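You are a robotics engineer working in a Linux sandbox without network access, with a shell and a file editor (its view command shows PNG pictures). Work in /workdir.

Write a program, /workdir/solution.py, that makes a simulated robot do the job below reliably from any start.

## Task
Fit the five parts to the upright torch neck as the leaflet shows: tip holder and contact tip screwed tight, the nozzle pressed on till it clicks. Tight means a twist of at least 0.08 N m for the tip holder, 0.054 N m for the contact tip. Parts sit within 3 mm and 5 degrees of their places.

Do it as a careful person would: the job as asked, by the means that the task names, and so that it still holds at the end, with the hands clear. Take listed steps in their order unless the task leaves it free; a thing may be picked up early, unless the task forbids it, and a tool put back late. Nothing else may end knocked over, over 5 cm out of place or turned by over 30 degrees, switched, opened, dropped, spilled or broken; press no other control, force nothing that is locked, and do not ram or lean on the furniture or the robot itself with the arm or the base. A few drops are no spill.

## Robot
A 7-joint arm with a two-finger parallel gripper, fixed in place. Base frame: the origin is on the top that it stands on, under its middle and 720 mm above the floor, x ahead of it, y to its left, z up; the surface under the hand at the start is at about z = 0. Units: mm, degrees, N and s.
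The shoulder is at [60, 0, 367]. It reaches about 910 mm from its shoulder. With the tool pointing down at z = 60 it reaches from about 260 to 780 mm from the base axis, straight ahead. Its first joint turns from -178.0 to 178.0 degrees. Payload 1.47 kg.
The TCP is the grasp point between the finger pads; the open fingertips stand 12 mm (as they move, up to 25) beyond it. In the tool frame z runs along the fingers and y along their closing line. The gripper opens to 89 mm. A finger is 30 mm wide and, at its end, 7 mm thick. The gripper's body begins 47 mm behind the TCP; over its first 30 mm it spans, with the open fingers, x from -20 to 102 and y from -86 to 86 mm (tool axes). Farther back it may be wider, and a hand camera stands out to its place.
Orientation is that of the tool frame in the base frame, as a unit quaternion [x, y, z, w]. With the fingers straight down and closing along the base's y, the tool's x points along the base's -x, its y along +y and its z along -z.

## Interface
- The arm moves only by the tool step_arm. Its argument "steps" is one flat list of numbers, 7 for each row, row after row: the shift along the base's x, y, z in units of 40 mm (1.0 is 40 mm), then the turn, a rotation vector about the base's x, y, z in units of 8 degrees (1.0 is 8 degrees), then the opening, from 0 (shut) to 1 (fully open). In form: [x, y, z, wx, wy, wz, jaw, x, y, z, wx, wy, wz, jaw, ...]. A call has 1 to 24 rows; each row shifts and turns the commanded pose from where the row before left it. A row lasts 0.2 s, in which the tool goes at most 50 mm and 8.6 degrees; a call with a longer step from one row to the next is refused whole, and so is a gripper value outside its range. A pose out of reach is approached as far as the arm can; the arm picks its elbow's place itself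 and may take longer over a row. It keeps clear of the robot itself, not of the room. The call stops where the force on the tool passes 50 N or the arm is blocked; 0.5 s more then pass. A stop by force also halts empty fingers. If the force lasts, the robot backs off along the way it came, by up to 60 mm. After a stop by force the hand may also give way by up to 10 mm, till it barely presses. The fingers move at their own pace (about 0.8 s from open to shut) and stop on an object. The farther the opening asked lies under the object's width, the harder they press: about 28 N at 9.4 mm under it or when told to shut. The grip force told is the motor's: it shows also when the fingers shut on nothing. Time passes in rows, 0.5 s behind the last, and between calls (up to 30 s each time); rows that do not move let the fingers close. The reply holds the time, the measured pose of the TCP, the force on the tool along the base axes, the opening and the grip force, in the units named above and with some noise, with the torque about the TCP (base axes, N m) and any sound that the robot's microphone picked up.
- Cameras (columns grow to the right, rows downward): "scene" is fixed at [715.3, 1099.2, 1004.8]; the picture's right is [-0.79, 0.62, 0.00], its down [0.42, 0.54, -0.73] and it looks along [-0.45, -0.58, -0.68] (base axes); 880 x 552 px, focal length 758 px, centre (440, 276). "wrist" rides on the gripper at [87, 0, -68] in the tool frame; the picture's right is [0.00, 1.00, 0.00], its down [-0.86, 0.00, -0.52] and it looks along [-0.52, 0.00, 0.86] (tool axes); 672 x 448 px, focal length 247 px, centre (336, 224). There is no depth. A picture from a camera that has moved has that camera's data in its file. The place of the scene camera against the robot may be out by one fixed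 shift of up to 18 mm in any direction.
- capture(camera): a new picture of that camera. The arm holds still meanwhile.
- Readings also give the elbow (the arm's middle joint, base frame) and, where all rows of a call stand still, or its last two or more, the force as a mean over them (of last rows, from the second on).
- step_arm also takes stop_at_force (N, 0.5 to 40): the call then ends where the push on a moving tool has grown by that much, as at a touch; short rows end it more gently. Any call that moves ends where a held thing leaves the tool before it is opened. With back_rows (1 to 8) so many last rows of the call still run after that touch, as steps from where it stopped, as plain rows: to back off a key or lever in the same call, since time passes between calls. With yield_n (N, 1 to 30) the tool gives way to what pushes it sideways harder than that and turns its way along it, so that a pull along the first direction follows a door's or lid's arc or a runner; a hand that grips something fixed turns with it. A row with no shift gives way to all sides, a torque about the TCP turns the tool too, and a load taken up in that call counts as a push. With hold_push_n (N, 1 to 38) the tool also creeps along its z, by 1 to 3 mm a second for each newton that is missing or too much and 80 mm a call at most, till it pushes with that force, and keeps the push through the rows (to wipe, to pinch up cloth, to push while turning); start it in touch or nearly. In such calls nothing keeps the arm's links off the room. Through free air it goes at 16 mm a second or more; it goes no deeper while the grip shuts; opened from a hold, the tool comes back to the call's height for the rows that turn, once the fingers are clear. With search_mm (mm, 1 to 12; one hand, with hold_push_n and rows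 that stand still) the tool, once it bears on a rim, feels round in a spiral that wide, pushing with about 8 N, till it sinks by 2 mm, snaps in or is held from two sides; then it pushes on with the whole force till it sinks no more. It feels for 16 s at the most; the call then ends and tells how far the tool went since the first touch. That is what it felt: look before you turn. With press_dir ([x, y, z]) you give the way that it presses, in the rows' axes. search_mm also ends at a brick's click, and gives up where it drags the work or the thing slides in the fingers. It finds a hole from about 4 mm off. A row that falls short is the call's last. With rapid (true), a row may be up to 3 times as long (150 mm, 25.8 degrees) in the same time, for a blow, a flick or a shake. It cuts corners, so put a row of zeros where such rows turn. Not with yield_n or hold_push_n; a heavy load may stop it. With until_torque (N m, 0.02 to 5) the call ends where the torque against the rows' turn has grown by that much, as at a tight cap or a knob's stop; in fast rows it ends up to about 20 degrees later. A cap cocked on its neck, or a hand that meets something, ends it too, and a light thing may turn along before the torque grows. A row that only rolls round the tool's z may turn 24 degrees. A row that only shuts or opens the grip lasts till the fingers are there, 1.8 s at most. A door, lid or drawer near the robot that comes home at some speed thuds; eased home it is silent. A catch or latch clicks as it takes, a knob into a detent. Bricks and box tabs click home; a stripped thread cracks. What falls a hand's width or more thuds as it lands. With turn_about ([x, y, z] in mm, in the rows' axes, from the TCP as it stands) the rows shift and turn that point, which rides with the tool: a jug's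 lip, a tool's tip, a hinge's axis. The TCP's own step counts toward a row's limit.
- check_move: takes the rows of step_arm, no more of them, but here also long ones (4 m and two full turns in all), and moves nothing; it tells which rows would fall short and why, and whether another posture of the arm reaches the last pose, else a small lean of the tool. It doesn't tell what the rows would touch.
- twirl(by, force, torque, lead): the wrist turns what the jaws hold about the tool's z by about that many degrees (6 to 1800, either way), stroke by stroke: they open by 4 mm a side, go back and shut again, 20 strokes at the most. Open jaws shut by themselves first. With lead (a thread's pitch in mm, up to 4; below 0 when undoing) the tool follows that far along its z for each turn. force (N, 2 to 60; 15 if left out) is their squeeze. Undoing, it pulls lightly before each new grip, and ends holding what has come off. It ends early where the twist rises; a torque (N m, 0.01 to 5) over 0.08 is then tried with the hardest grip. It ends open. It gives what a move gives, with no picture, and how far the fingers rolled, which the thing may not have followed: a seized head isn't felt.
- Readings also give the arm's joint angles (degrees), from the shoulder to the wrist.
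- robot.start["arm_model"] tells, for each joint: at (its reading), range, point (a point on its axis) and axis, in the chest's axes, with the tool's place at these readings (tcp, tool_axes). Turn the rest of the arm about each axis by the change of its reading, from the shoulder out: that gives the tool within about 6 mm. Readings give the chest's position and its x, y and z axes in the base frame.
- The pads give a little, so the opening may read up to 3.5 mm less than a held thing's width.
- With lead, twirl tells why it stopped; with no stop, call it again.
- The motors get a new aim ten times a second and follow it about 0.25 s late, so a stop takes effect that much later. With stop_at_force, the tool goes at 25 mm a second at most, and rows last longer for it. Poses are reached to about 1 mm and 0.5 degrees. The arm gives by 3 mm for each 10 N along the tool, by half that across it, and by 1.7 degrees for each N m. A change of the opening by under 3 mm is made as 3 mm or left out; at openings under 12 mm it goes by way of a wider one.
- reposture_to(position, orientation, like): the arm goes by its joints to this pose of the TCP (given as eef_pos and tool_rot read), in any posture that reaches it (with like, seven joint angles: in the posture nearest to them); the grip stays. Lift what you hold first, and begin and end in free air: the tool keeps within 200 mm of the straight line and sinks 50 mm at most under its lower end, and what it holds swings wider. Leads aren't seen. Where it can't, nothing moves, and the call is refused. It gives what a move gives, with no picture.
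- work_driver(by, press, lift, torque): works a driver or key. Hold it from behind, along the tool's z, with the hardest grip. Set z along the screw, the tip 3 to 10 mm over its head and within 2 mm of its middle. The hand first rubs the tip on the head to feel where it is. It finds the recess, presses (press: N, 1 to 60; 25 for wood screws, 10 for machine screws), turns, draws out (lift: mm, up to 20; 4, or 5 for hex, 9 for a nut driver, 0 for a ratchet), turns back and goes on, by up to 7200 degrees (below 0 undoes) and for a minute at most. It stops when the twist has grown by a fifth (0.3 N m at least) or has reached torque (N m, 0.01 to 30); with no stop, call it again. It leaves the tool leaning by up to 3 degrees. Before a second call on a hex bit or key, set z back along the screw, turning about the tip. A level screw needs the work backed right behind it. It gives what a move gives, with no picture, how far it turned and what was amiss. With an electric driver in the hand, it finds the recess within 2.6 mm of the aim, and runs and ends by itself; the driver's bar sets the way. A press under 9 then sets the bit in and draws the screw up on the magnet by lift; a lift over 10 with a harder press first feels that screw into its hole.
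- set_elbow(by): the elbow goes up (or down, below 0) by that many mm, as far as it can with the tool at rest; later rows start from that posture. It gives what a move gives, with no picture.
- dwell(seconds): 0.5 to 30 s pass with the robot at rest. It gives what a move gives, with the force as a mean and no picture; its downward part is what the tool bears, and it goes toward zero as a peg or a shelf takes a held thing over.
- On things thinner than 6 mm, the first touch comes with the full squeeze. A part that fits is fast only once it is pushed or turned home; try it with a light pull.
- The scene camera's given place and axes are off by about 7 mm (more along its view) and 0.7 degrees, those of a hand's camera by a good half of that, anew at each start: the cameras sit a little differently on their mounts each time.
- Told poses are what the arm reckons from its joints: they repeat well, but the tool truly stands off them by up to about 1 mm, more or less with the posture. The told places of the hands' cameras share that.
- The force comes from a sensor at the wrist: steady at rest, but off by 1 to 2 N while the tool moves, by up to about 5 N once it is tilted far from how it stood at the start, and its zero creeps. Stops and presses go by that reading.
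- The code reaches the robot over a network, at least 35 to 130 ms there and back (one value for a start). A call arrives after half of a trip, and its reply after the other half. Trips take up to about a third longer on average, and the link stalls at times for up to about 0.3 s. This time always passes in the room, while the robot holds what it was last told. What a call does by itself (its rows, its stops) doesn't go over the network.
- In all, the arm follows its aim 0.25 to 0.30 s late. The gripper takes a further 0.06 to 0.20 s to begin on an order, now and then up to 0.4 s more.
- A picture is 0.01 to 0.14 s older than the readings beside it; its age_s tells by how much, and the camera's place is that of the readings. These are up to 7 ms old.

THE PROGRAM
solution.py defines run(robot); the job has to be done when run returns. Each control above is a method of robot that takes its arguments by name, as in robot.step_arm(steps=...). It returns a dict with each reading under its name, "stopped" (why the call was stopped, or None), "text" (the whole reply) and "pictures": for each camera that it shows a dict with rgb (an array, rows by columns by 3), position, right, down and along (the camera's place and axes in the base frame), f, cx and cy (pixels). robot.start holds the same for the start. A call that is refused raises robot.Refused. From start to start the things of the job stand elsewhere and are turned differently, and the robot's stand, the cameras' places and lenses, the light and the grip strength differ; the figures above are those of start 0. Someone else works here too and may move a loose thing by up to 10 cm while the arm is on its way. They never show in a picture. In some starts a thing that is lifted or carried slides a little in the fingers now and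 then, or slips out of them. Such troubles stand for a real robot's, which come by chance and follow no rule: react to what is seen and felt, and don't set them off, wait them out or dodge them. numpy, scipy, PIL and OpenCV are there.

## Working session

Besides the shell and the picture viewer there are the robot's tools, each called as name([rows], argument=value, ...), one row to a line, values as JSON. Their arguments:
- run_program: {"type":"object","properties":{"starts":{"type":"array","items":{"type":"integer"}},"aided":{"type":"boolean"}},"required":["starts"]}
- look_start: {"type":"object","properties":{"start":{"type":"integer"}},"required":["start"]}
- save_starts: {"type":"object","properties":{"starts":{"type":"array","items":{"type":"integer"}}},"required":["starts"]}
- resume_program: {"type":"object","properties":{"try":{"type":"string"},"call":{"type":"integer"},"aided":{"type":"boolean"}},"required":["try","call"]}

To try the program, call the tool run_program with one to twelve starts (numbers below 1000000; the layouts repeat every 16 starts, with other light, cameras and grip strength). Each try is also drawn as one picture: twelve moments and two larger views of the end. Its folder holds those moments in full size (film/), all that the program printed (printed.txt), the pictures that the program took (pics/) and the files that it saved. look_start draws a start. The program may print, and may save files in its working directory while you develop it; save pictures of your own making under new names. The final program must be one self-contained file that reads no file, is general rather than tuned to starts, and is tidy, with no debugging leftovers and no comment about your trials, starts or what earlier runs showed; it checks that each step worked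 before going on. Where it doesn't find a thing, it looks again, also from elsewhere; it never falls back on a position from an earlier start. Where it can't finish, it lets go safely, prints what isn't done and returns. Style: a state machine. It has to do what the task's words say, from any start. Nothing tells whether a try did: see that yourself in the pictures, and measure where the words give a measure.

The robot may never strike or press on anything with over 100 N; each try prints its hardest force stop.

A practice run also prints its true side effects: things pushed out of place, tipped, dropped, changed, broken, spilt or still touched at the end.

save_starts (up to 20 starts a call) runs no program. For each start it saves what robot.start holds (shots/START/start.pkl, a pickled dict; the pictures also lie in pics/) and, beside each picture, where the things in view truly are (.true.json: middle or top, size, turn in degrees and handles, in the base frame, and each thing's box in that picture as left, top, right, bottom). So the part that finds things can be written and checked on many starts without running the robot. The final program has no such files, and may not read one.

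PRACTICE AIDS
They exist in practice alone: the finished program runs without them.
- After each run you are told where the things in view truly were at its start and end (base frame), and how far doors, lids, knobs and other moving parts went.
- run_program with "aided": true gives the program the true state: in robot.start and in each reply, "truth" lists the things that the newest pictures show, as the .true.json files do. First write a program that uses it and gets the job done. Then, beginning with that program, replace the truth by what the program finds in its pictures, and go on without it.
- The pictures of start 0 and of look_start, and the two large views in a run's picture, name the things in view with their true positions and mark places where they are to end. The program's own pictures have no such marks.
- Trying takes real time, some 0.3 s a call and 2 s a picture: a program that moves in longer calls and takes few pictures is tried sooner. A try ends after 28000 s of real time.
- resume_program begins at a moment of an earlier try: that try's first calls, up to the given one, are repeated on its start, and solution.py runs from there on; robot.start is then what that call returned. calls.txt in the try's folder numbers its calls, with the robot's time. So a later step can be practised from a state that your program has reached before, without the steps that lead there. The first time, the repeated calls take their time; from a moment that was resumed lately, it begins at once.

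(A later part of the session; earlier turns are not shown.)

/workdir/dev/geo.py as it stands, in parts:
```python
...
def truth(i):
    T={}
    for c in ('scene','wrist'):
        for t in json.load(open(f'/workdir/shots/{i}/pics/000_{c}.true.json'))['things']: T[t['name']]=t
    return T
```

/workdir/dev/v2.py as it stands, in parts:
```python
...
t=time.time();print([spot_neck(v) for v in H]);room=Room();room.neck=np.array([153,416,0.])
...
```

```bash
cd /workdir; cat dev/src/5_job.py; cat dev/src/9_debug.py
```

```text
# ---------------------------------------------------------------- the job

class Job:
    """The state machine: each state does one step, checks it and returns the next state."""
    LOOK_OPENING = 60.0
    SETBACKS_PER_PART = 10
    MOVES_PER_PART = 12

    def __init__(self, robot):
        self.robot = robot
        self.arm, self.room = Arm(robot), Room()
        self.planner = Planner(self.arm, self.room)
        self.mount, self.offset = np.zeros(6), np.zeros(3)
        self.calibrated = False
        self.to_fit = list(PARTS)
        self.setbacks = self.moves = self.searches = 0
        self.pose = self.held = self.set_down_at = None
        self.leads = []

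    @property
    def part(self):
        return self.to_fit[0]

    def run(self):
        state = self.find_torch
        while state:
            try:
                state = state()
            except (Setback, self.robot.Refused) as setback:
                print(f"{self.part.name}: {setback}")
                self.setbacks += 1
                state = self.recover if self.setbacks <= self.SETBACKS_PER_PART else self.give_up

    # ------------------------------------------------------------ looking

    def look(self):
        """A wrist picture in which the hand is masked."""
        view = View(self.robot.capture(camera="wrist")["pictures"]["wrist"])
        view.correct(self.mount, self.offset)
        view.offset = view.told_place - self.arm.position - self.arm.rotation @ CAMERA_PLACE
        view.hide([self.arm.position + box_points(box, 100) @ self.arm.rotation.T
                   for box in finger_boxes(self.arm.width) + [PALM]])
        return view

    def look_at_bench(self):
        view = self.look()
        view.hide(self.room.fixed_solids() + self.room.torch_solids())
        self.room.carve(view)
        return view

    def tour(self, centre, height, back, look, twist=0):
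        """Pictures from four sides of a place."""
        self.arm.jaws(self.LOOK_OPENING)
        toward, views = heading_of(SHOULDER - centre), []
        for offset in np.array([-135, -45, 45, 135]) * (1 if self.arm.joints[6] > 0 else -1) + twist:
            heading = toward + offset
            options = [(up / 20, at_height(centre, height + up) - back * level(heading), tool(heading))
                       for up in (0, 50, 100)]
            reach = self.planner.choose(options, self.LOOK_OPENING, approach=0, need=22)
            if reach:
                self.planner.travel(reach)
                self.arm.line(reach.position)
                views.append(look())
        return views

    def viewpoint(self, pose, avoid=None):
        """A reach from which the camera has a close, free view of the pose."""
        options = []
        for heading, height, ahead in itertools.product(range(0, 360, 20), (0, 40, 90, 160), (0, 45, 90, -40)):
            if avoid is None or level(heading) @ avoid < 0.5:
                position = at_height(pose.centre, max(80, 2 * pose.centre[2] + 45) + height) + ahead * level(heading)
                options.append((height / 10 + abs(ahead) / 15, position, tool(heading)))
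        cameras = np.array([position + rotation @ CAMERA_PLACE for _, position, rotation in options])
        sight = self.room.distance(np.linspace(cameras, pose.centre + 0.35 * (cameras - pose.centre), 8)).min(0)
        options = [(cost + max(25 - gap, 0), *rest) for (cost, *rest), gap in zip(options, sight)]
        return self.planner.choose(options, self.LOOK_OPENING, approach=0, need=15)

    # ------------------------------------------------------------ states: getting to know the place

    def find_torch(self):
        for way in (None, 0, 55, -55):
            if way is not None:
                position = at_height(SHOULDER + 450 * level(way), 380)
                reach = self.planner.choose([(0, position, tool(way + 180))], FULL_OPENING, approach=0, need=20)
                if reach is None:
                    continue
                self.planner.travel(reach)
            for camera in ("scene", "wrist"):
                score, place = spot_neck(View(self.robot.capture(camera=camera)["pictures"][camera]))
                if score > 0.5:
                    self.room.neck = place
                    return self.measure_room
        raise Setback("the torch neck is not to be seen")

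    def measure_room(self):
        room = self.room
        high = self.tour(room.neck, 335, 60, self.look)
        places = [place for score, place in map(spot_neck, high) if score > 0.4]
        if len(places) < 2:
            raise Setback("the torch neck is not where it seemed to be")
        room.neck = np.median(places, 0)
        room.plate, room.leaflet = fit_plate(high, room.neck), fit_leaflet(high, room.neck)
        if room.leaflet is None:
            raise Setback("the leaflet is not to be seen")
        low = self.tour(room.neck, 165, 0, self.look)
        if len(low) < 4:
            raise Setback("the torch neck cannot be seen from all sides")
        self.offset = np.mean([view.offset for view in low], 0) * [1, 1, 0]
        self.mount = calibrate(high + low, room.neck, self.offset)
        neck = NECK.standing(room.neck, NECK.home)
        neck = NECK.standing(np.mean([match(view, NECK, [neck], 8)[1].centre for view in low], 0), NECK.home)
        neck, misfit = refine(low, NECK, neck, [[3, 0, 0, 0, 0, 0], [0, 3, 0, 0, 0, 0], [0, 0, 1, 0, 0, 0]])
        if misfit > 0.7:
            raise Setback("the torch neck's outline does not fit")
        room.neck = at_height(neck.centre, 0)
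        room.plate = fit_plate(high + low, room.neck)
        room.leaflet = fit_leaflet(high, room.neck)
        self.calibrated = True
        return self.search

    def search(self):
        """Maps the bench afresh and lists where the part may be; each failure widens the search."""
        room = self.room
        room.filled = None
        views = self.tour(room.neck, 250, 50, self.look, twist=(0, 25, -25)[self.searches % 3])
        if self.searches:
            way = heading_of(room.neck - SHOULDER) + (90, -90, 0, 180)[(self.searches - 1) % 4]
            views += self.tour(room.neck + 170 * level(way), 300, 0, self.look)
        room.forget_loose_things()
        for view in views:
            view.hide(room.fixed_solids() + room.torch_solids())
            room.carve(view)
        self.searches += 1
        self.leads = [pose for score, pose in room.candidates(self.part, views)[:3] if score > 0.3]
        return self.inspect

    def inspect(self):
        """Looks closely at the next lead, if need be from several sides, to learn just how the part lies."""
        if not self.leads:
            raise Setback("not found")
        pose, seen_from = self.leads.pop(0), None
        self.arm.jaws(self.LOOK_OPENING)
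        for _ in range(3):
            reach = self.viewpoint(pose, seen_from)
            if reach is None:
                break
            self.planner.travel(reach)
            self.arm.line(reach.position)
            score, pose, sureness = self.room.identify(self.look_at_bench(), self.part, pose.centre, 25)
            if score < 0.35:
                break
            if score > 0.6 and sureness >= 1:
                self.pose, self.leads, self.searches = pose, [], 0
                self.room.leave_out(self.part, pose)
                return self.take
            seen_from = -reach.rotation[:, 0]
        return self.inspect

    # ------------------------------------------------------------ states: getting the part upright in the hand

    def take(self):
        """Takes the part to fit it if it stands, else to stand it up, else to move it to where there is room."""
        part, pose, planner = self.part, self.pose, self.planner
        self.moves += 1
        if self.moves > self.MOVES_PER_PART:
            return self.give_up
        openings = 2 * part.radius + np.array([18, 12, 7])
        on_bench = not self.room.touches_plate(part, pose)
        if on_bench:
            grasps = top_grasps(part, pose) if pose.upright else roll_over_grasps(part, pose)
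            for opening in openings[:2]:
                reach = planner.choose(grasps, opening, approach=45 + 25 * (part is NOZZLE and not pose.lying),
                                       need=3, limit=25)
                if reach:
                    self.grasp(reach)
                    return self.carry_to_torch if pose.upright else self.roll_over
        for opening, need in zip(openings, (4, 2.5, 1.5)):
            reach = planner.choose(any_grasps(part, pose, opening), opening, approach=50, need=need)
            if reach:
                self.grasp(reach)
                return self.move_aside
        raise Setback("there is no way to take hold of it")

    def grasp(self, reach):
        arm, part, room = self.arm, self.part, self.room
        self.planner.travel(reach)
        arm.jaws(reach.opening)
        arm.line(reach.position + reach.approach * UP)
        view, was = self.look_at_bench(), self.pose
        turns = (0, -4, 4, -8, 8) if was.lying else (0,)
        score, pose = match(view, part, [Pose(was.centre, turn(angle * UP) @ was.axis) for angle in turns], 14)
        if score < 0.45:
            raise Setback("it is no longer where it was")
        pose, _ = room.fit(view, part, pose)
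        swivel = turn((heading_of(pose.axis) - heading_of(was.axis)) * was.lying * UP)
        position = at_height(pose.centre + swivel @ (reach.position - was.centre), reach.position[2])
        rotation = swivel @ reach.rotation
        if self.planner.hand_gaps(position[None], rotation[None], reach.opening)[0] < 0.5:
            raise Setback("it has shifted toward something else")

        arm.settle(position + reach.approach * UP, rotation)
        blocked = arm.lower(position[2] + 7, step=2.5)
        if not blocked:
            blocked = arm.lower(position[2] - 2 * pose.lying, step=0.8)
        if blocked and arm.position[2] > position[2] + 2.5:
            raise Setback("the fingers met something on the way down")
        if blocked:
            arm.rise(0.5 + fingertip(2 * part.radius) - fingertip(reach.opening))
        arm.jaws(0.0)
        self.check_grip()
        self.held = in_hand(pose, arm.position, arm.rotation)
        self.planner.load = np.concatenate(part.solids(self.held, 8))
        self.taken_view = self.look()
        arm.rise(reach.approach)
        self.check_grip()

    def check_grip(self):
        if not -4 < self.arm.width - 2 * self.part.radius < 2:
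            raise Setback(f"it is not in the fingers, which are {self.arm.width} mm apart")

    def free_places(self):
        """Places on the bench with room round them, and a cost for each."""
        room = self.room
        inland = cv2.distanceTransform(room.bench_area().view(np.uint8), cv2.DIST_L2, 5)[::14, ::14] * room.CELL
        places = room.cells[::14, ::14][inland > 70]
        gaps, headroom = room.distance(places + 3 * UP), room.distance(places + 160 * UP)
        out = np.linalg.norm((places - SHOULDER)[:, :2], axis=1)
        costs = (np.linalg.norm((places - self.arm.position)[:, :2], axis=1) / 60 + np.maximum(75 - gaps, 0) / 5
                 + np.maximum(130 - headroom, 0) / 10 + np.maximum(170 - inland[inland > 70], 0) / 15
                 + np.maximum(abs(out - 490) - 70, 0) / 15)
        return [(cost, place) for cost, place, fit in zip(costs, places, (gaps > 30) & (out > 330) & (out < 680)) if fit]

    def resting_position(self, place, rotation):
        """Where the TCP is when the held part, its middle over the place, touches the bench."""
        return at_height(place - rotation @ self.held.centre, -(self.planner.load @ rotation[2]).min())

    def roll_over(self):
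        options = []
        for cost, place in self.free_places():
            toward = round(heading_of(SHOULDER - place))
            for offset in (-45, 45, -60, 60, -30, 30):
                rotation = tool(toward + offset, ROLL_OVER_TILTS[1])
                options.append((cost, self.resting_position(place, rotation), rotation))
        return self.set_down(options)

    def move_aside(self):
        """Sets the part down as it was taken, turned so that it is easy to roll over."""
        options, was = [], self.arm.aim_rotation
        for cost, place in self.free_places():
            for angle in range(0, 360, 30):
                rotation = turn(angle * UP) @ was
                facing = (rotation @ self.held.axis) @ unit((place - SHOULDER) * [1, 1, 0])
                options.append((cost + 4 * (1 - facing), self.resting_position(place, rotation), rotation))
        return self.set_down(options)

    def set_down(self, options):
        arm, part = self.arm, self.part
        reach = self.planner.choose(options, 2 * part.radius + 16, approach=45, need=6)
        if reach is None:
            raise Setback("there is no place to set it down")
        self.planner.travel(reach)
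        self.check_grip()
        blocked = arm.lower(reach.position[2] + 8, step=2.5) or arm.lower(reach.position[2] - 8, step=0.6)
        self.check_grip()
        if not blocked or arm.position[2] > reach.position[2] + 9:
            self.room.mark(reach.position, 40, True)
            raise Setback("it did not meet the bench at the bench's height")
        self.leads = [in_room(self.held, arm.position, arm.rotation)]
        self.let_go(reach.opening)
        arm.rise(45 + part.length / 2)
        return self.inspect

    def let_go(self, opening):
        self.arm.jaws(opening)
        self.held, self.planner.load = None, np.empty((0, 3))

    # ------------------------------------------------------------ states: fitting the part

    def over_torch(self, rotation, height):
        """The TCP's position that puts the held part's lower end on the torch's axis at this height."""
        return at_height(self.room.neck, height) - rotation @ self.lower_end()

    def lower_end(self):
        return self.held.centre - self.part.length / 2 * self.held.axis

    def end_height(self):
        return (self.arm.position + self.arm.rotation @ self.lower_end())[2]

    def carry_to_torch(self):
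        toward = round(heading_of(SHOULDER - self.room.neck))
        rotations = [(abs(offset) / 30, tool(toward + offset)) for offset in range(-90, 91, 30)]
        options = [(cost, self.over_torch(rotation, self.room.torch_top + 10), rotation) for cost, rotation in rotations]
        reach = self.planner.choose(options, 2 * self.part.radius, approach=15, need=3)
        if reach is None:
            raise Setback("the hand cannot get over the torch")
        self.planner.travel(reach)
        self.arm.line(reach.position)
        self.check_grip()
        self.over_view = self.look()
        return self.slip_on

    def slip_on(self):
        """Lowers the part onto the torch, feeling for the way in where it meets a rim."""
        arm, part = self.arm, self.part
        rotation = arm.aim_rotation
        for width in (3.0, 5.0, 7.0):
            arm.settle(self.over_torch(rotation, self.room.torch_top + 6), rotation)
            arm.lower(self.over_torch(rotation, part.rim + 3)[2], step=2.5)
            for felt in (False, True):
                if felt:
                    arm.feel_for_hole(width)
                    self.check_grip()
                arm.lower(self.over_torch(rotation, part.seat - 3)[2], step=0.8)
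                self.check_grip()
                if self.end_height() < part.seat + min(2.5, (part.rim - part.seat) / 2):
                    return self.screw if part.pitch else self.press if part is NOZZLE else self.release
            arm.line(at_height(arm.aim, self.over_torch(rotation, self.room.torch_top + 6)[2]))
        raise Setback("it does not go onto the torch")

    def back_off(self):
        """Opens the fingers and lifts them clear of the part on the torch."""
        top = max(self.room.torch_top, self.part.seat + self.part.length)
        self.let_go(2 * self.part.radius + 16)
        self.arm.line(at_height(self.arm.aim, top + 25 + 14))
        self.arm.line(at_height(self.room.neck, top + 25 + 14))

    def release(self):
        self.back_off()
        return self.confirm

    def screw(self):
        arm, part = self.arm, self.part
        for _ in range(4):
            ending = arm.twirl(by=1440, force=20, torque=part.twist, lead=part.pitch)
            self.held, self.planner.load = None, np.empty((0, 3))
            if ending:
                break
        self.back_off()
        if "torque asked" not in ending:
            raise Setback(f"it did not come tight ({ending})")
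        proud = self.feel_top() - part.home - part.length
        arm.rise(15)
        if abs(proud) > 2:
            raise Setback(f"it came tight {proud:.1f} mm off its place")
        return self.confirm

    def feel_top(self):
        """The height of the top of the part on the torch, felt with the shut fingers."""
        arm = self.arm
        arm.jaws(0.0)
        arm.lower(self.part.home + self.part.length + fingertip(0) - 5, step=0.8)
        return arm.position[2] - fingertip(0)

    def press(self):
        """Presses on the nozzle's top with the shut fingers, keeping them on its axis, till it clicks."""
        arm, part = self.arm, self.part
        self.back_off()
        self.feel_top()
        clicked, unloaded = False, arm.reply["ft_force"][2]
        for _ in range(40):
            push = arm.reply["ft_force"][2] - unloaded
            if clicked or push > 46 or arm.position[2] - fingertip(0) < part.home + part.length - 4:
                break
            stray = (self.room.neck - arm.position) * [1, 1, 0]
            stopped = arm.rows(arm.aim + 0.7 * stray - (2.5 if push < 36 else 1.0) * UP, rest=2)
            clicked = "snap" in arm.reply["text"] or "click" in arm.reply["text"]
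            if stopped:
                break
        proud = arm.position[2] - fingertip(0) - part.home - part.length
        arm.rows(arm.position + 2 * UP, step=8)
        arm.line(at_height(self.room.neck, part.home + part.length + 25 + 20))
        if not clicked or abs(proud) > 2:
            raise Setback(f"no click; it stands {proud:.1f} mm proud")
        return self.confirm

    def confirm(self):
        """Sees the part in its place before going on to the next one."""
        part = self.part
        self.arm.jaws(self.LOOK_OPENING)
        view, pose = self.look(), part.standing(self.room.neck, part.home)
        side = np.concatenate([part.circle(pose, height, part.radius) for height in np.linspace(*part.grip, 7)[1:-1]])
        facing = unit((side - pose.centre) * [1, 1, 0]) @ unit((view.place - pose.centre) * [1, 1, 0]) > 0.6
        share = view.share(part.colour, side[facing])
        if share < 0.5:
            raise Setback("it is not to be seen in its place")
        print(f"{part.name}: fitted")
        self.room.torch_top = max(self.room.torch_top, part.home + part.length)
        self.to_fit.pop(0)
        self.setbacks = self.moves = self.searches = 0
        return self.search if self.to_fit else self.finish

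    # ------------------------------------------------------------ states: trouble and the end

    def recover(self):
        """Gets the hand empty and into free air, then starts on the part anew."""
        arm = self.arm
        arm.rows(arm.position, rest=2)
        holding = self.held is not None and arm.width > self.part.radius
        if not holding:
            self.let_go(max(arm.opening, 2 * self.part.radius + 12))
        if self.calibrated:
            near_torch = np.linalg.norm((arm.position - self.room.neck)[:2]) < 40
            clear = self.room.torch_top + 25 + self.part.length + 10 if near_torch else 110
            arm.rows(at_height(arm.aim, max(arm.aim[2], clear)))
        return self.move_aside if holding else self.search if self.calibrated else self.find_torch

    def give_up(self):
        """Sets down what is held, right where the hand is."""
        arm = self.arm
        if self.held is not None:
            arm.lower(10, step=2.5)
            self.let_go(self.LOOK_OPENING)
        print("Not done: " + ", ".join(part.name for part in self.to_fit))
        return self.finish

    def finish(self):
        self.arm.rows(at_height(self.arm.aim, max(self.arm.aim[2], 300)))
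        if not self.to_fit:
            print("All five parts are fitted.")


def run(robot):
    Job(robot).run()


# ======== development hooks ========
import pickle, time, sys, traceback
np.set_printoptions(precision=2, suppress=True, linewidth=220)
_LOG = []
_STD = ('t','eef_pos','tool_rot','ft_force','moment','grip_width','grip_force','joint angles','elbow','chest position','chest axes',"joints allow a turn about the tool's z of",'mean force')
class _Rec:
    def __init__(s, robot):
        s._r = robot; s.Refused = robot.Refused; s.start = robot.start; s.n = 0; s.truth = {}; s.npic = 0
        s._t(robot.start); _LOG.append(('start', {}, dict(robot.start)))
    def _t(s, r):
        t = r.get('truth')
        if isinstance(t, dict): t = t.get('things', [])
        for x in t or []:
            if isinstance(x, dict) and 'name' in x: s.truth[x['name']] = x
    def __getattr__(s, name):
        def f(**k):
            s.n += 1
            try: r = getattr(s._r, name)(**k)
            except s.Refused as e:
                _LOG.append((name, k, e if False else ('refused', str(e)))); print(f'   [{s.n}] REFUSED', name, e); raise
            s._t(r); rr = dict(r)
            if rr.get('pictures'):
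                rr['pictures'] = {c: dict(p, rgb=cv2.imencode('.png', p['rgb'])[1]) for c, p in rr['pictures'].items()}
            _LOG.append((name, k, rr))
            if name == 'capture':
                s.npic += 1; print(f'   [{s.n}] picture {s.npic}')
            else:
                extra = [x[:70] for x in r['text'].split('\n') if x.split(':')[0] not in _STD and 'force on the tool changed by as much' not in x]
                opt = {a: b for a, b in k.items() if a not in ('steps', 'position', 'orientation', 'like', 'stop_at_force')}
                print(f"   [{s.n}] {name[:4]}{'G' if 'stop_at_force' in k else ''} t{r['t']} {r['eef_pos']} F{r['ft_force']} w{r['grip_width']} q{np.round(r['joint angles']).astype(int).tolist()}".replace(', ', ','),
                      ('like' + str(np.round(k['like']).astype(int).tolist()).replace(' ', '')) if 'like' in k else '', opt or '', 'TOUCH' if 'as much as was asked' in (r['stopped'] or '') else '', extra or '')
            return r
        return f
def _fmt(x):
    if isinstance(x, Pose): return f'P({x.centre} az{heading_of(x.axis):.1f} el{np.degrees(np.arcsin(np.clip(x.axis[2],-1,1))):.1f})'
    if isinstance(x, Reach): return f'Reach({x.position} z{x.rotation[:,2]} o{x.opening:.0f} q{np.round(x.joints)})'
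    if isinstance(x, (tuple, list)): return '(' + ' '.join(_fmt(y) for y in x) + ')'
    if isinstance(x, (float, np.floating)): return f'{x:.2f}'
    return str(x)
def _trace(owner, name, pre=False):
    fn = owner[name] if isinstance(owner, dict) else getattr(owner, name)
    def g(*a, **k):
        if pre:
            j = a[0]; tr = j.robot.truth.get(j.to_fit[0].name) if j.to_fit else None
            print('==', name, j.to_fit[0].name if j.to_fit else '', 'held', _fmt(j.held), 'truth', tr and (tr['centre'], tr['tilt']))
        t = time.process_time(); r = fn(*a, **k)
        if not pre: print('  ', name, _fmt(r), f'{time.process_time()-t:.1f}s')
        return r
    if isinstance(owner, dict): owner[name] = g
    else: setattr(owner, name, g)
for _n in ('calibrate', 'refine', 'fit_plate', 'fit_leaflet', 'band_contrast'): _trace(globals(), _n)
for _n in ('candidates', 'identify'): _trace(Room, _n)
_trace(Planner, 'choose'); _trace(View, 'share') if False else None
for _n in [n for n in ('find_torch','measure_room','search','inspect','take','roll_over','move_aside','carry_to_torch','slip_on','release','screw','press','confirm','recover','give_up','finish','rescue','reseat','check_hold') if hasattr(Job, n)]: _trace(Job, _n, True)
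def run(robot):
    rec = _Rec(robot); job = Job(rec)
    try: job.run()
    except Exception: print('CRASH', traceback.format_exc())
    finally:
        if not getattr(robot, 'replay', False): pickle.dump(_LOG, open('log.pkl', 'wb'))
    print('END', job.room.neck, job.mount, job.offset, 'cpu', round(time.process_time()), 'left', [p.name for p in job.to_fit])
```

run_program(starts=[0], aided=true)

```text
start 0: the program ran to its end; ended at 277 s after 223 calls; force stops 0; side effects: none; picture: runs/010_start0/film.png
truly, at the start (base frame, mm): insulating ring middle [119.0, 285.0, 6.0], turned 78.0 degrees; gas diffuser middle [245.0, 523.0, 10.0], turned -129.0 degrees; tip holder middle [49.0, 442.0, 8.0], turned 113.0 degrees; contact tip middle [25.0, 532.0, 6.0], turned 116.0 degrees; gas nozzle middle [72.0, 557.0, 14.0], turned -28.0 degrees
truly, at the end (base frame, mm): insulating ring middle [119.0, 285.0, 6.0], turned 78.0 degrees; gas diffuser middle [245.0, 523.0, 10.0], turned -129.0 degrees; tip holder middle [49.0, 442.0, 8.0], turned 113.0 degrees; contact tip middle [25.0, 532.0, 6.0], turned 116.0 degrees; gas nozzle middle [72.0, 557.0, 14.0], turned -28.0 degrees; leaflet middle [-219.0, 374.0, 133.0], turned 80.0 degrees
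choose Reach([194.21 441.76 250.  ] z[-0. -0. -1.] o60 q[ 73.   4.   0. 126.   0.  50.  41.]) 0.0s
   [213] repo t264.1 [194.7,441.9,249.6] F[0.1,0.2,-0.2] w59.8 q[71,4,2,126,0,50,41] like[73,4,0,126,0,50,41]   
   [214] step t265.2 [194.3,442.1,249.6] F[0.1,0.3,-0.2] w59.8 q[71,4,2,126,0,50,41]    
   [215] picture 62
   choose Reach([178.89 372.73 250.  ] z[-0.  0. -1.] o60 q[ 72.  -9.  -0. 140.   0.  49. 130.]) 0.0s
   [216] repo t267.9 [179.1,372.6,250.0] F[0.4,0.4,-0.2] w59.8 q[66,-9,6,140,1,49,129] like[72,-9,0,140,0,49,130]   
   [217] step t268.9 [179.1,372.7,249.9] F[0.4,0.6,-0.2] w59.8 q[66,-9,6,140,1,49,129]    
   [218] picture 63
   candidates ((0.78 P([118.8  284.79   6.  ] az0.0 el90.0)) (0.57 P([ 84.62 584.3   14.  ] az135.0 el0.0)) (0.56 P([ 60.03 536.79  14.  ] az150.0 el0.0)) (0.56 P([ 65.3 544.8  14. ] az150.0 el0.0)) (0.50 P([137.38 586.64  14.  ] az90.0 el0.0)) (0.47 P([136.06 587.36  14.  ] az90.0 el0.0)) (0.47 P([136.95 585.46  14.  ] az75.0 el0.0)) (0.46 P([130.1  607.54  14.  ] az0.0 el0.0)) (0.45 P([151.02 615.84  14.  ] az90.0 el0.0)) (0.42 P([155.91 611.56  14.  ] az0.0 el0.0))) 0.4s
== inspect insulating ring held None truth ([119.0, 285.0, 6.0], 0)
   choose Reach([149.45 310.5   80.  ] z[-0. -0. -1.] o60 q[ 74.  10.   0. 158.   0.  12.  34.]) 0.2s
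   [219] repo t272.6 [149.4,310.5,100.2] F[-0.1,0.3,-0.2] w59.8 q[66,5,7,159,-2,16,35] like[74,5,0,159,0,16,34]   
   [220] step t273.6 [149.4,311.0,80.2] F[0.0,0.4,-0.2] w59.8 q[72,10,1,158,0,12,34]    
   [221] step t274.6 [149.4,310.9,80.3] F[0.1,0.4,-0.1] w59.8 q[72,10,1,158,0,12,34]    
   [222] picture 64
   refine (P([119.07 285.05   6.  ] az0.0 el90.0) 0.11) 0.0s
   refine (P([119.07 285.05   6.  ] az0.0 el-90.0) 0.11) 0.0s
   identify (0.73 P([119.07 285.05   6.  ] az0.0 el90.0) 1.00) 0.0s
== take insulating ring held None truth ([119.0, 285.0, 6.0], 0)
   choose Reach([119.07 285.05  27.  ] z[-0. -0. -1.] o46 q[ 17.  17.  48. 160. -55.  15.  40.]) 0.0s
insulating ring: there is no free way for the arm
== give_up insulating ring held None truth ([119.0, 285.0, 6.0], 0)
Not done: insulating ring, tip holder, gas diffuser, contact tip, gas nozzle
== finish insulating ring held None truth ([119.0, 285.0, 6.0], 0)
   [223] step t277.2 [149.0,310.6,299.7] F[0.4,0.3,-0.3] w59.8 q[72,-27,2,147,1,60,33]    
END [152.03 414.9    0.  ] [-1.64 -1.4  -0.75 -0.    0.42 -0.39] [-0.09  1.42 -0.  ] cpu 18 left ['insulating ring', 'tip holder', 'gas diffuser', 'contact tip', 'gas nozzle']
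```

```bash
cd /workdir; ls runs/010_start0; head -90 runs/010_start0/printed.txt | cut -c1-260
```

```text
calls.txt
film
film.png
pics
printed.txt
solution.py
== find_torch insulating ring held None truth ([119.0, 285.0, 6.0], 0)
   [1] picture 1
== measure_room insulating ring held None truth ([119.0, 285.0, 6.0], 0)
   [2] step t1.8 [195.4,335.5,371.8] F[0.1,0.0,-0.1] w59.8 q[60,-23,7,132,3,71,-114]    
   choose Reach([ 98.97 393.02 335.  ] z[ 0.  0. -1.] o60 q[  84.  -14.    0.  131.   -0.   64. -129.]) 0.0s
   [3] repo t3.1 [98.0,393.4,334.8] F[0.6,0.4,-0.2] w59.8 q[82,-14,2,130,0,64,-129] like[84,-14,0,131,0,64,-129]   
   [4] step t4.2 [98.4,393.2,334.6] F[0.5,0.0,-0.3] w59.8 q[82,-14,2,131,1,64,-129]    
   [5] picture 2
   choose Reach([116.37 476.07 335.  ] z[ 0. -0. -1.] o60 q[ 83.   2.  -0. 114.  -0.  65. -40.]) 0.0s
   [6] repo t7.0 [116.4,476.1,334.9] F[0.2,-0.2,-0.2] w59.8 q[75,2,8,114,0,65,-40] like[83,2,0,114,0,65,-40]   
   [7] step t8.0 [116.3,475.8,335.0] F[0.2,-0.1,-0.3] w59.8 q[75,2,8,114,0,65,-40]    
   [8] picture 3
   choose Reach([199.42 458.67 335.  ] z[-0. -0. -1.] o60 q[ 73.   2.  -0. 114.   0.  65.  40.]) 0.0s
   [9] repo t10.6 [199.9,458.8,335.5] F[0.3,0.2,-0.2] w59.8 q[68,2,5,114,0,65,40] like[73,2,0,114,0,65,40]   
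   [10] step t11.7 [199.6,458.9,335.4] F[0.3,0.4,-0.1] w59.8 q[68,2,5,114,0,65,40]    
   [11] picture 4
   choose Reach([182.02 375.62 335.  ] z[-0.  0. -1.] o60 q[ 72. -14.   0. 131.   0.  64. 129.]) 0.0s
   [12] repo t14.4 [182.1,375.4,334.9] F[0.3,-0.2,-0.1] w59.8 q[67,-15,5,131,1,64,128] like[72,-14,0,131,0,64,129]   
   [13] step t15.4 [182.2,375.7,334.8] F[0.5,0.1,0.0] w59.8 q[67,-15,5,131,1,64,128]    
   [14] picture 5
   fit_plate [151.93 416.27  90.25] 0.0s
   fit_leaflet [-213.28  388.    349.5 ] 0.7s
   choose Reach([151.68 416.27 165.  ] z[-0.  0. -1.] o60 q[ 78.   8.   0. 138.   0.  35. 135.]) 0.0s
   [15] repo t17.7 [151.7,416.3,165.0] F[0.3,0.0,-0.2] w59.8 q[76,8,2,138,0,34,135] like[78,8,0,138,0,35,135]   
   [16] step t18.7 [151.7,416.4,165.1] F[0.5,-0.1,0.2] w59.8 q[76,8,2,138,0,34,135]    
   [17] picture 6
   choose Reach([151.68 416.27 165.  ] z[-0. -0. -1.] o60 q[ 78.   8.   0. 138.   0.  35.  45.]) 0.0s
   [18] repo t21.5 [152.0,416.0,164.9] F[0.4,0.2,-0.1] w59.8 q[73,8,4,138,-1,34,46] like[78,8,0,138,0,35,45]   
   [19] step t22.6 [152.0,416.0,164.9] F[0.2,0.2,-0.3] w59.8 q[73,8,4,138,-1,34,46]    
   [20] picture 7
   choose Reach([151.68 416.27 165.  ] z[ 0. -0. -1.] o60 q[ 78.   8.  -0. 138.  -0.  35. -45.]) 0.0s
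   [21] repo t25.4 [151.4,416.7,165.0] F[0.5,0.0,0.2] w59.8 q[75,8,3,138,-1,34,-44] like[78,8,0,138,0,35,-45]   
   [22] step t26.4 [151.4,416.5,164.8] F[0.3,0.1,0.1] w59.8 q[75,8,3,138,-1,34,-44]    
   [23] picture 8
   choose Reach([151.68 416.27 165.  ] z[ 0.  0. -1.] o60 q[  78.    8.   -0.  138.   -0.   35. -135.]) 0.0s
   [24] repo t29.2 [152.0,416.3,165.0] F[0.5,-0.2,-0.4] w59.8 q[78,8,0,138,0,34,-135] like[78,8,0,138,0,35,-135]   
   [25] step t30.2 [152.0,416.2,164.9] F[0.6,-0.1,-0.2] w59.8 q[78,8,0,138,0,34,-135]    
   [26] picture 9
   calibrate [-1.64 -1.4  -0.75 -0.    0.42 -0.39] 3.5s
   refine (P([152.03 414.9  102.41] az0.0 el90.0) 0.38) 0.0s
   fit_plate [152.78 414.15  89.75] 0.0s
   fit_leaflet [-212.13  383.97  350.  ] 0.7s
== search insulating ring held None truth ([119.0, 285.0, 6.0], 0)
   choose Reach([109.86 388.04 250.  ] z[ 0.  0. -1.] o60 q[  83.   -9.   -0.  140.   -0.   49. -130.]) 0.0s
   [27] repo t35.7 [109.6,388.0,250.6] F[0.3,0.3,-0.1] w59.8 q[79,-9,3,140,1,48,-130] like[83,-9,0,140,0,49,-130]   
   [28] step t36.7 [109.9,388.0,250.1] F[0.3,-0.1,0.1] w59.8 q[79,-9,3,140,1,49,-130]    
   [29] picture 10
   choose Reach([125.17 457.07 250.  ] z[ 0. -0. -1.] o60 q[ 82.   4.  -0. 126.  -0.  50. -41.]) 0.0s
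   [30] repo t39.5 [125.3,456.9,249.6] F[0.4,0.5,-0.4] w59.8 q[74,4,8,126,0,51,-40] like[82,4,0,126,0,50,-41]   
   [31] step t40.5 [125.3,456.7,249.7] F[0.4,0.3,-0.3] w59.8 q[74,4,8,126,0,50,-40]    
   [32] picture 11
   choose Reach([194.21 441.76 250.  ] z[-0. -0. -1.] o60 q[ 73.   4.   0. 126.   0.  50.  41.]) 0.0s
   [33] repo t43.2 [194.9,442.2,249.7] F[0.2,0.3,0.1] w59.8 q[70,4,3,126,0,50,41] like[73,4,0,126,0,50,41]   
   [34] step t44.3 [194.5,442.2,249.6] F[0.1,0.4,0.1] w59.8 q[70,4,3,126,0,50,41]    
   [35] picture 12
   choose Reach([178.89 372.73 250.  ] z[-0.  0. -1.] o60 q[ 72.  -9.  -0. 140.   0.  49. 130.]) 0.0s
   [36] repo t47.0 [179.3,372.3,250.2] F[0.4,0.7,0.0] w59.8 q[66,-9,6,140,2,48,128] like[72,-9,0,140,0,49,130]   
   [37] step t48.1 [179.3,372.5,250.1] F[0.5,0.8,-0.1] w59.8 q[66,-9,6,140,2,48,128]    
   [38] picture 13
   candidates ((0.76 P([117.81 285.43   6.  ] az0.0 el90.0)) (0.57 P([ 86.06 584.66  14.  ] az135.0 el0.0)) (0.56 P([ 85.59 583.6   14.  ] az135.0 el0.0)) (0.55 P([ 65.64 545.04  14.  ] az150.0 el0.0)) (0.48 P([137.34 586.57  14.  ] az90.0 el0.0)) (0.48 P([134
== inspect insulating ring held None truth ([119.0, 285.0, 6.0], 0)
   choose Reach([148.45 311.14  80.  ] z[-0. -0. -1.] o60 q[ 74.  10.  -0. 158.   0.  12.  34.]) 0.2s
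   [39] repo t51.7 [148.5,310.4,99.3] F[0.4,0.3,0.1] w59.8 q[66,5,8,159,-3,16,36] like[74,5,0,159,0,16,34]   
   [40] step t52.8 [148.6,311.1,79.9] F[0.2,0.2,-0.4] w59.8 q[73,10,1,158,-1,12,35]    
   [41] step t53.8 [148.5,311.0,80.0] F[0.3,0.2,-0.4] w59.8 q[73,10,1,158,-1,12,35]    
   [42] picture 14
   refine (P([118.97 284.96   6.  ] az0.0 el90.0) 0.12) 0.0s
   refine (P([118.97 284.96   6.  ] az0.0 el-90.0) 0.12) 0.0s
   identify (0.72 P([118.97 284.96   6.  ] az0.0 el90.0) 1.00) 0.0s
== take insulating ring held None truth ([119.0, 285.0, 6.0], 0)
   choose Reach([118.97 284.96  27.  ] z[-0. -0. -1.] o46 q[ 17.  17.  49. 160. -55.  15.  40.]) 0.0s
insulating ring: there is no free way for the arm
== recover insulating ring held None truth ([119.0, 285.0, 6.0], 0)
   [43] step t55.4 [148.5,311.0,80.0] F[0.3,0.2,-0.3] w59.8 q[73,10,1,158,-1,12,35]    
   [44] step t56.4 [148.4,311.2,110.1] F[0.6,0.5,-0.1] w59.8 q[73,3,1,159,-1,19,35]    
== search insulating ring held None truth ([119.0, 285.0, 6.0], 0)
   choose Reach([178.89 372.73 250.  ] z[-0.  0. -1.] o60 q[ 72.  -9.  -0. 140.   0.  49. 130.]) 0.0s
   [45] repo t59.1 [179.3,372.8,250.2] F[0.2,0.1,-0.1] w59.8 q[66,-9,6,140,1,48,129] like[72,-9,0,140,0,49,130]   
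   [46] step t60.2 [179.2,372.7,249.8] F[0.2,0.1,-0.2] w59.8 q[66,-9,6,140,1,48,129]    
   [47] picture 15
   choose Reach([194.21 441.76 250.  ] z[-0. -0. -1.] o60 q[ 73.   4.   0. 126.   0.  50.  41.]) 0.0s
   [48] repo t62.9 [194.4,441.7,249.5] F[-0.2,0.3,0.0] w59.8 q[67,4,6,126,-1,51,41] like[73,4,0,126,0,50,41]   
   [49] step t64.0 [194.5,441.7,249.7] F[-0.3,0.1,0.2] w59.8 q[67,4,6,126,-1,51,41]    
   [50] picture 16
   choose Reach([125.17 457.07 250.  ] z[ 0. -0. -1.] o60 q[ 82.   4.  -0. 126.  -0.  50. -41.]) 0.0s
   [51] repo t66.5 [125.6,457.1,249.9] F[0.0,0.2,-0.4] w59.8 q[78,4,4,126,0,50,-41] like[82,4,0,126,0,50,-41]   
   [52] step t67.6 [125.7,457.0,249.9] F[0.0,0.1,-0.4] w59.8 q[78,4,4,126,0,50,-40]    
   [53] picture 17
   choose Reach([109.86 388.04 250.  ] z[ 0.  0. -1.] o60 q[  83.   -9.   -0.  140.   -0.   49. -130.]) 0.0s
   [54] repo t70.3 [110.0,387.9,249.7] F[0.1,0.1,-0.6] w59.8 q[78,-9,5,140,1,49,-131] like[83,-9,0,140,0,49,-130]   
```

```bash
cd /workdir; ls runs/010_start0/ runs/010_start0/pics | head -20; find / -name log.pkl -mmin -60 2>/dev/null; tail -3 runs/010_start0/printed.txt | cut -c1-200; head -5 runs/010_start0/calls.txt | cut -c1-200; ls runs/009*; cat dev/geo.py | head -40
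```

```text
runs/010_start0/:
calls.txt
film
film.png
pics
printed.txt
solution.py

runs/010_start0/pics:
000_scene.json
000_scene.png
000_wrist.json
000_wrist.png
001_scene.json
001_scene.png
005_wrist.json
005_wrist.png
009_wrist.json
009_wrist.png
012_wrist.json
== finish insulating ring held None truth ([119.0, 285.0, 6.0], 0)
   [223] step t277.2 [149.0,310.6,299.7] F[0.4,0.3,-0.3] w59.8 q[72,-27,2,147,1,60,33]    
END [152.03 414.9    0.  ] [-1.64 -1.4  -0.75 -0.    0.42 -0.39] [-0.09  1.42 -0.  ] cpu 18 left ['insulating ring', 'tip holder', 'gas diffuser', 'contact tip', 'gas nozzle']
1 0.1 s capture
2 1.8 s step_arm
3 3.1 s reposture_to
4 4.2 s step_arm
5 4.3 s capture
01_loose.pkl
02_top.pkl
03_pressed.pkl
04_end.pkl
calls.txt
film
film.png
pics
printed.txt
solution.py
import numpy as np, pickle, json
def ray(c,u,v):
    d=np.array(c['along'])+np.array(c['right'])*(u-c['cx'])/c['f']+np.array(c['down'])*(v-c['cy'])/c['f']
    return d/np.linalg.norm(d)
def onz(c,u,v,z=0):
    d=ray(c,u,v);p=np.array(c['position']);return p+d*(z-p[2])/d[2]
def proj(c,P):
    q=np.array(P,float)-np.array(c['position']);z=q@np.array(c['along'])
    return np.stack([c['cx']+c['f']*(q@np.array(c['right']))/z,c['cy']+c['f']*(q@np.array(c['down']))/z],-1)
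def start(i): return pickle.load(open(f'/workdir/shots/{i}/start.pkl','rb'))
def truth(i):
    T={}
    for c in ('scene','wrist'):
        for t in json.load(open(f'/workdir/shots/{i}/pics/000_{c}.true.json'))['things']: T[t['name']]=t
    return T
```

```bash
cd /workdir; head -16 runs/010_start0/calls.txt; ls runs/010_start0/pics | tr '\n' ' ' | cut -c1-900; cat runs/010_start0/pics/005_wrist.json; du -sh runs/010_start0; df -h /workdir | tail -1; cat shots/0/pics/000_scene.true.json | head -c 1500
```

```text
1 0.1 s capture
2 1.8 s step_arm
3 3.1 s reposture_to
4 4.2 s step_arm
5 4.3 s capture
6 7.0 s reposture_to
7 8.0 s step_arm
8 8.1 s capture
9 10.6 s reposture_to
10 11.7 s step_arm
11 11.8 s capture
12 14.4 s reposture_to
13 15.4 s step_arm
14 15.5 s capture
15 17.7 s reposture_to
16 18.7 s step_arm
000_scene.json 000_scene.png 000_wrist.json 000_wrist.png 001_scene.json 001_scene.png 005_wrist.json 005_wrist.png 009_wrist.json 009_wrist.png 012_wrist.json 012_wrist.png 016_wrist.json 016_wrist.png 019_wrist.json 019_wrist.png 023_wrist.json 023_wrist.png 026_wrist.json 026_wrist.png 030_wrist.json 030_wrist.png 034_wrist.json 034_wrist.png 037_wrist.json 037_wrist.png 041_wrist.json 041_wrist.png 044_wrist.json 044_wrist.png 049_wrist.json 049_wrist.png 055_wrist.json 055_wrist.png 058_wrist.json 058_wrist.png 062_wrist.json 062_wrist.png 065_wrist.json 065_wrist.png 070_wrist.json 070_wrist.png 076_wrist.json 076_wrist.png 079_wrist.json 079_wrist.png 083_wrist.json 083_wrist.png 086_wrist.json 086_wrist.png 091_wrist.json 091_wrist.png 097_wrist.json 097_wrist.png 100_wrist.json 100_wrist.png 104_wrist.json 104_wrist.png 107_wrist.json 107_wrist.png 112_wrist.json 112_wrist.png 1
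{"position": [26.4, 347.4, 402.6], "right": [-0.5479, 0.8365, -0.0012], "down": [0.7178, 0.4708, 0.5129], "along": [0.4296, 0.2802, -0.8584], "f": 247.1, "cx": 336.0, "cy": 224.0, "age_s": 0.117}28M	runs/010_start0
/dev/vda        252G  1.7G   80G   2% /
{"time_s": 0.0, "things": [{"name": "insulating ring", "centre": [119.0, 285.0, 6.0], "size": [28.0, 28.0, 12.0], "yaw": 78.0, "tilt": 0, "foot_top_z": [0.0, 12.0], "box": [420, 291, 435, 306]}, {"name": "gas diffuser", "centre": [245.0, 523.0, 10.0], "size": [22.0, 22.0, 20.0], "yaw": -129.0, "tilt": 0, "foot_top_z": [0.0, 20.0], "box": [448, 403, 462, 421]}, {"name": "tip holder", "centre": [49.0, 442.0, 8.0], "size": [16.0, 16.0, 28.0], "yaw": 113.0, "tilt": 90, "foot_top_z": [0.0, 16.0], "box": [503, 322, 521, 336]}, {"name": "contact tip", "centre": [25.0, 532.0, 6.0], "size": [12.0, 12.0, 33.0], "yaw": 116.0, "tilt": 90, "foot_top_z": [-1.0, 13.0], "box": [551, 346, 562, 361]}, {"name": "gas nozzle", "centre": [72.0, 557.0, 14.0], "size": [28.0, 28.0, 72.0], "yaw": -28.0, "tilt": 90, "foot_top_z": [-4.0, 32.0], "box": [535, 352, 561, 394]}]}
```

```bash
cd /workdir; python - <<'E'
import re
s=open('dev/src/9_debug.py').read()
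s=s.replace("dict(p, rgb=cv2.imencode('.png', p['rgb'])[1])","dict(p, rgb=None)")
s=s.replace("_LOG.append(('start', {}, dict(robot.start)))","_LOG.append(('start', {}, dict(robot.start, pictures=None)))")
open('dev/src/9_debug.py','w').write(s)
E
for i in $(seq 0 15); do python - $i <<'E'
import sys; sys.path.insert(0,'dev')
from geo import *
i=int(sys.argv[1]); T=truth(i)
print(i,' | '.join(f"{n.split()[-1][:4]} {int(t['centre'][0])},{int(t['centre'][1])},{int(t['centre'][2])} y{int(t['yaw'])} t{t['tilt']}" for n,t in T.items()))
E
done; cat dev/v2.py | head -40
```

```text
0 ring 119,285,6 y78 t0 | diff 245,523,10 y-129 t0 | hold 49,442,8 y113 t90 | tip 25,532,6 y116 t90 | nozz 72,557,14 y-28 t90
1 ring 280,227,6 y76 t0 | diff 568,196,10 y-104 t0 | hold 224,77,8 y23 t90 | tip 312,100,6 y56 t90 | nozz 633,248,14 y-33 t90 | leaf 211,416,133 y45 t0
2 ring 324,426,6 y178 t0 | diff 560,482,10 y160 t0 | hold 423,108,8 y13 t90 | tip 225,354,6 y-88 t90 | nozz 663,266,14 y-44 t90 | leaf 504,-54,133 y-176 t0
3 ring 649,402,6 y-54 t0 | diff 382,276,10 y26 t0 | hold 438,20,8 y71 t90 | tip 367,136,6 y-20 t90 | nozz 639,159,14 y162 t90 | leaf 680,-42,133 y-139 t0
4 ring 526,98,6 y-125 t0 | diff 386,174,10 y36 t0 | hold 406,269,8 y-115 t90 | tip 394,15,6 y-156 t90 | nozz 636,323,14 y-7 t90 | leaf 687,-56,133 y-148 t0
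5 ring 521,-462,6 y-129 t0 | diff 297,-309,10 y176 t0 | hold 459,-147,8 y30 t90 | tip 341,-173,6 y-122 t90 | nozz 437,-413,14 y-148 t90
6 ring 449,-168,6 y-41 t0 | diff 362,-380,10 y163 t0 | hold 496,-336,8 y23 t90 | tip 396,-331,8 y-91 t106 | nozz 278,-279,14 y-94 t90
7 ring 206,305,6 y151 t0 | diff 264,287,10 y-88 t0 | hold 294,545,8 y72 t90 | tip 332,673,6 y-101 t90 | nozz 311,604,14 y168 t90
8 ring 115,392,6 y114 t0 | diff 278,354,10 y-128 t0 | hold 211,317,8 y-161 t90 | tip 162,475,6 y140 t90 | nozz 239,730,14 y-139 t90 | leaf -70,542,133 y103 t0
9 ring 375,226,6 y-82 t0 | diff 204,331,10 y113 t0 | hold 314,332,8 y-76 t90 | tip 433,587,6 y-93 t90 | nozz 332,472,14 y-57 t90
10 ring 320,103,6 y60 t0 | diff 323,268,10 y30 t0 | hold 443,288,8 y-149 t90 | tip 539,108,6 y56 t90 | nozz 733,169,14 y-19 t90
11 ring 222,392,6 y-142 t0 | diff 431,263,10 y-161 t0 | hold 469,423,8 y-47 t90 | tip 396,216,6 y-167 t90 | nozz 415,335,14 y-136 t90 | leaf 448,51,133 y-143 t0
12 ring 481,-312,6 y-145 t0 | diff 702,-216,10 y-109 t0 | hold 377,61,8 y91 t90 | tip 379,-141,6 y160 t90 | nozz 382,-255,14 y129 t90 | leaf 219,-391,133 y130 t0
13 ring 520,-296,6 y-125 t0 | diff 592,-340,10 y-79 t0 | hold 339,-348,8 y30 t90 | tip 383,-129,6 y109 t90 | nozz 658,-232,14 y12 t90
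14 ring 442,135,6 y-155 t0 | diff 267,91,10 y-57 t0 | hold 509,407,8 y-26 t90 | tip 623,98,6 y-17 t90 | nozz 429,322,14 y26 t90 | leaf 244,495,133 y45 t0
15 ring 487,132,6 y-110 t0 | diff 589,217,10 y89 t0 | hold 352,401,8 y35 t90 | tip 422,163,6 y112 t90 | nozz 537,217,14 y-86 t90
import sys,time,pickle,glob;sys.path.insert(0,'dev')
from core import *
np.set_printoptions(precision=2,suppress=True,linewidth=200)
def load(f):
    r=pickle.load(open(f,'rb'));v=View(r['pictures']['wrist']);s=r['state'];R=Rotation.from_quat(s['tool_rot']).as_matrix()
    v.correct(np.array([-1.9,-1.3,-0.75,0.02,0.46,-0.42]),np.array([0,1.4,0]))
    v.hide([np.array(s['eef_pos'])+box_points(b,100)@R.T for b in finger_boxes(s['grip_width'])+[PALM]]);return v
d='runs/005_start0/'
H=[load(d+f'cal260_{k}.pkl') for k in (-135,-45,45,135)];L=[load(d+f'cal150_{k}.pkl') for k in (-135,-45,45,135)]
t=time.time();print([spot_neck(v) for v in H]);room=Room();room.neck=np.array([153,416,0.])
room.plate=fit_plate(H,room.neck);room.leaflet=fit_leaflet(H,room.neck);print(room.plate,room.leaflet,time.time()-t)
print(calibrate(H+L+[load(d+'noz1.pkl'),load(d+'diff1.pkl')],room.neck,np.array([0,1.4,0])),time.time()-t)
neck=NECK.standing(room.neck,85);print([match(v,NECK,[neck],8) for v in L])
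print(refine(L,NECK,neck,[[3,0,0,0,0,0],[0,3,0,0,0,0],[0,0,1,0,0,0]]),time.time()-t)
room.forget_loose_things()
for v in H:v.hide(room.fixed_solids()+room.torch_solids());room.carve(v)
print(time.time()-t)
cv2.imwrite('pics/a.png',cv2.resize((room.filled.sum(0)*50+room.bench_area()*40).astype(np.uint8),None,fx=2,fy=2,interpolation=0))
for p in PARTS: print(p.name,[(round(float(s),2),q.centre,round(heading_of(q.axis)),q.lying) for s,q in room.candidates(p,H)],time.time()-t)
for f,p,c in (('006_start0/06_hold',HOLDER,[49,442]),('005_start0/hold1',HOLDER,[49,442]),('006_start0/14_hold',HOLDER,[280,400]),('008_start0/06_tip',TIP,[25,532]),('008_start0/07_tip',TIP,[300,420]),('008_start0/12_tip',TIP,[300,420]),('008_start0/18_noz',NOZZLE,[72,557]),('008_start0/24_noz',NOZZLE,[300,420]),('008_start0/01_diff',DIFFUSER,[245,523]),('007_start0/01_ring',RING,[211,293])):
    t=time.time();s,q,su=room.identify(load(f'runs/{f}.pkl'),p,np.r_[c,0.],25);print(f,round(s,2),q.centre,q.axis,round(heading_of(q.axis),1),round(su,2),round(time.time()-t,2))
```

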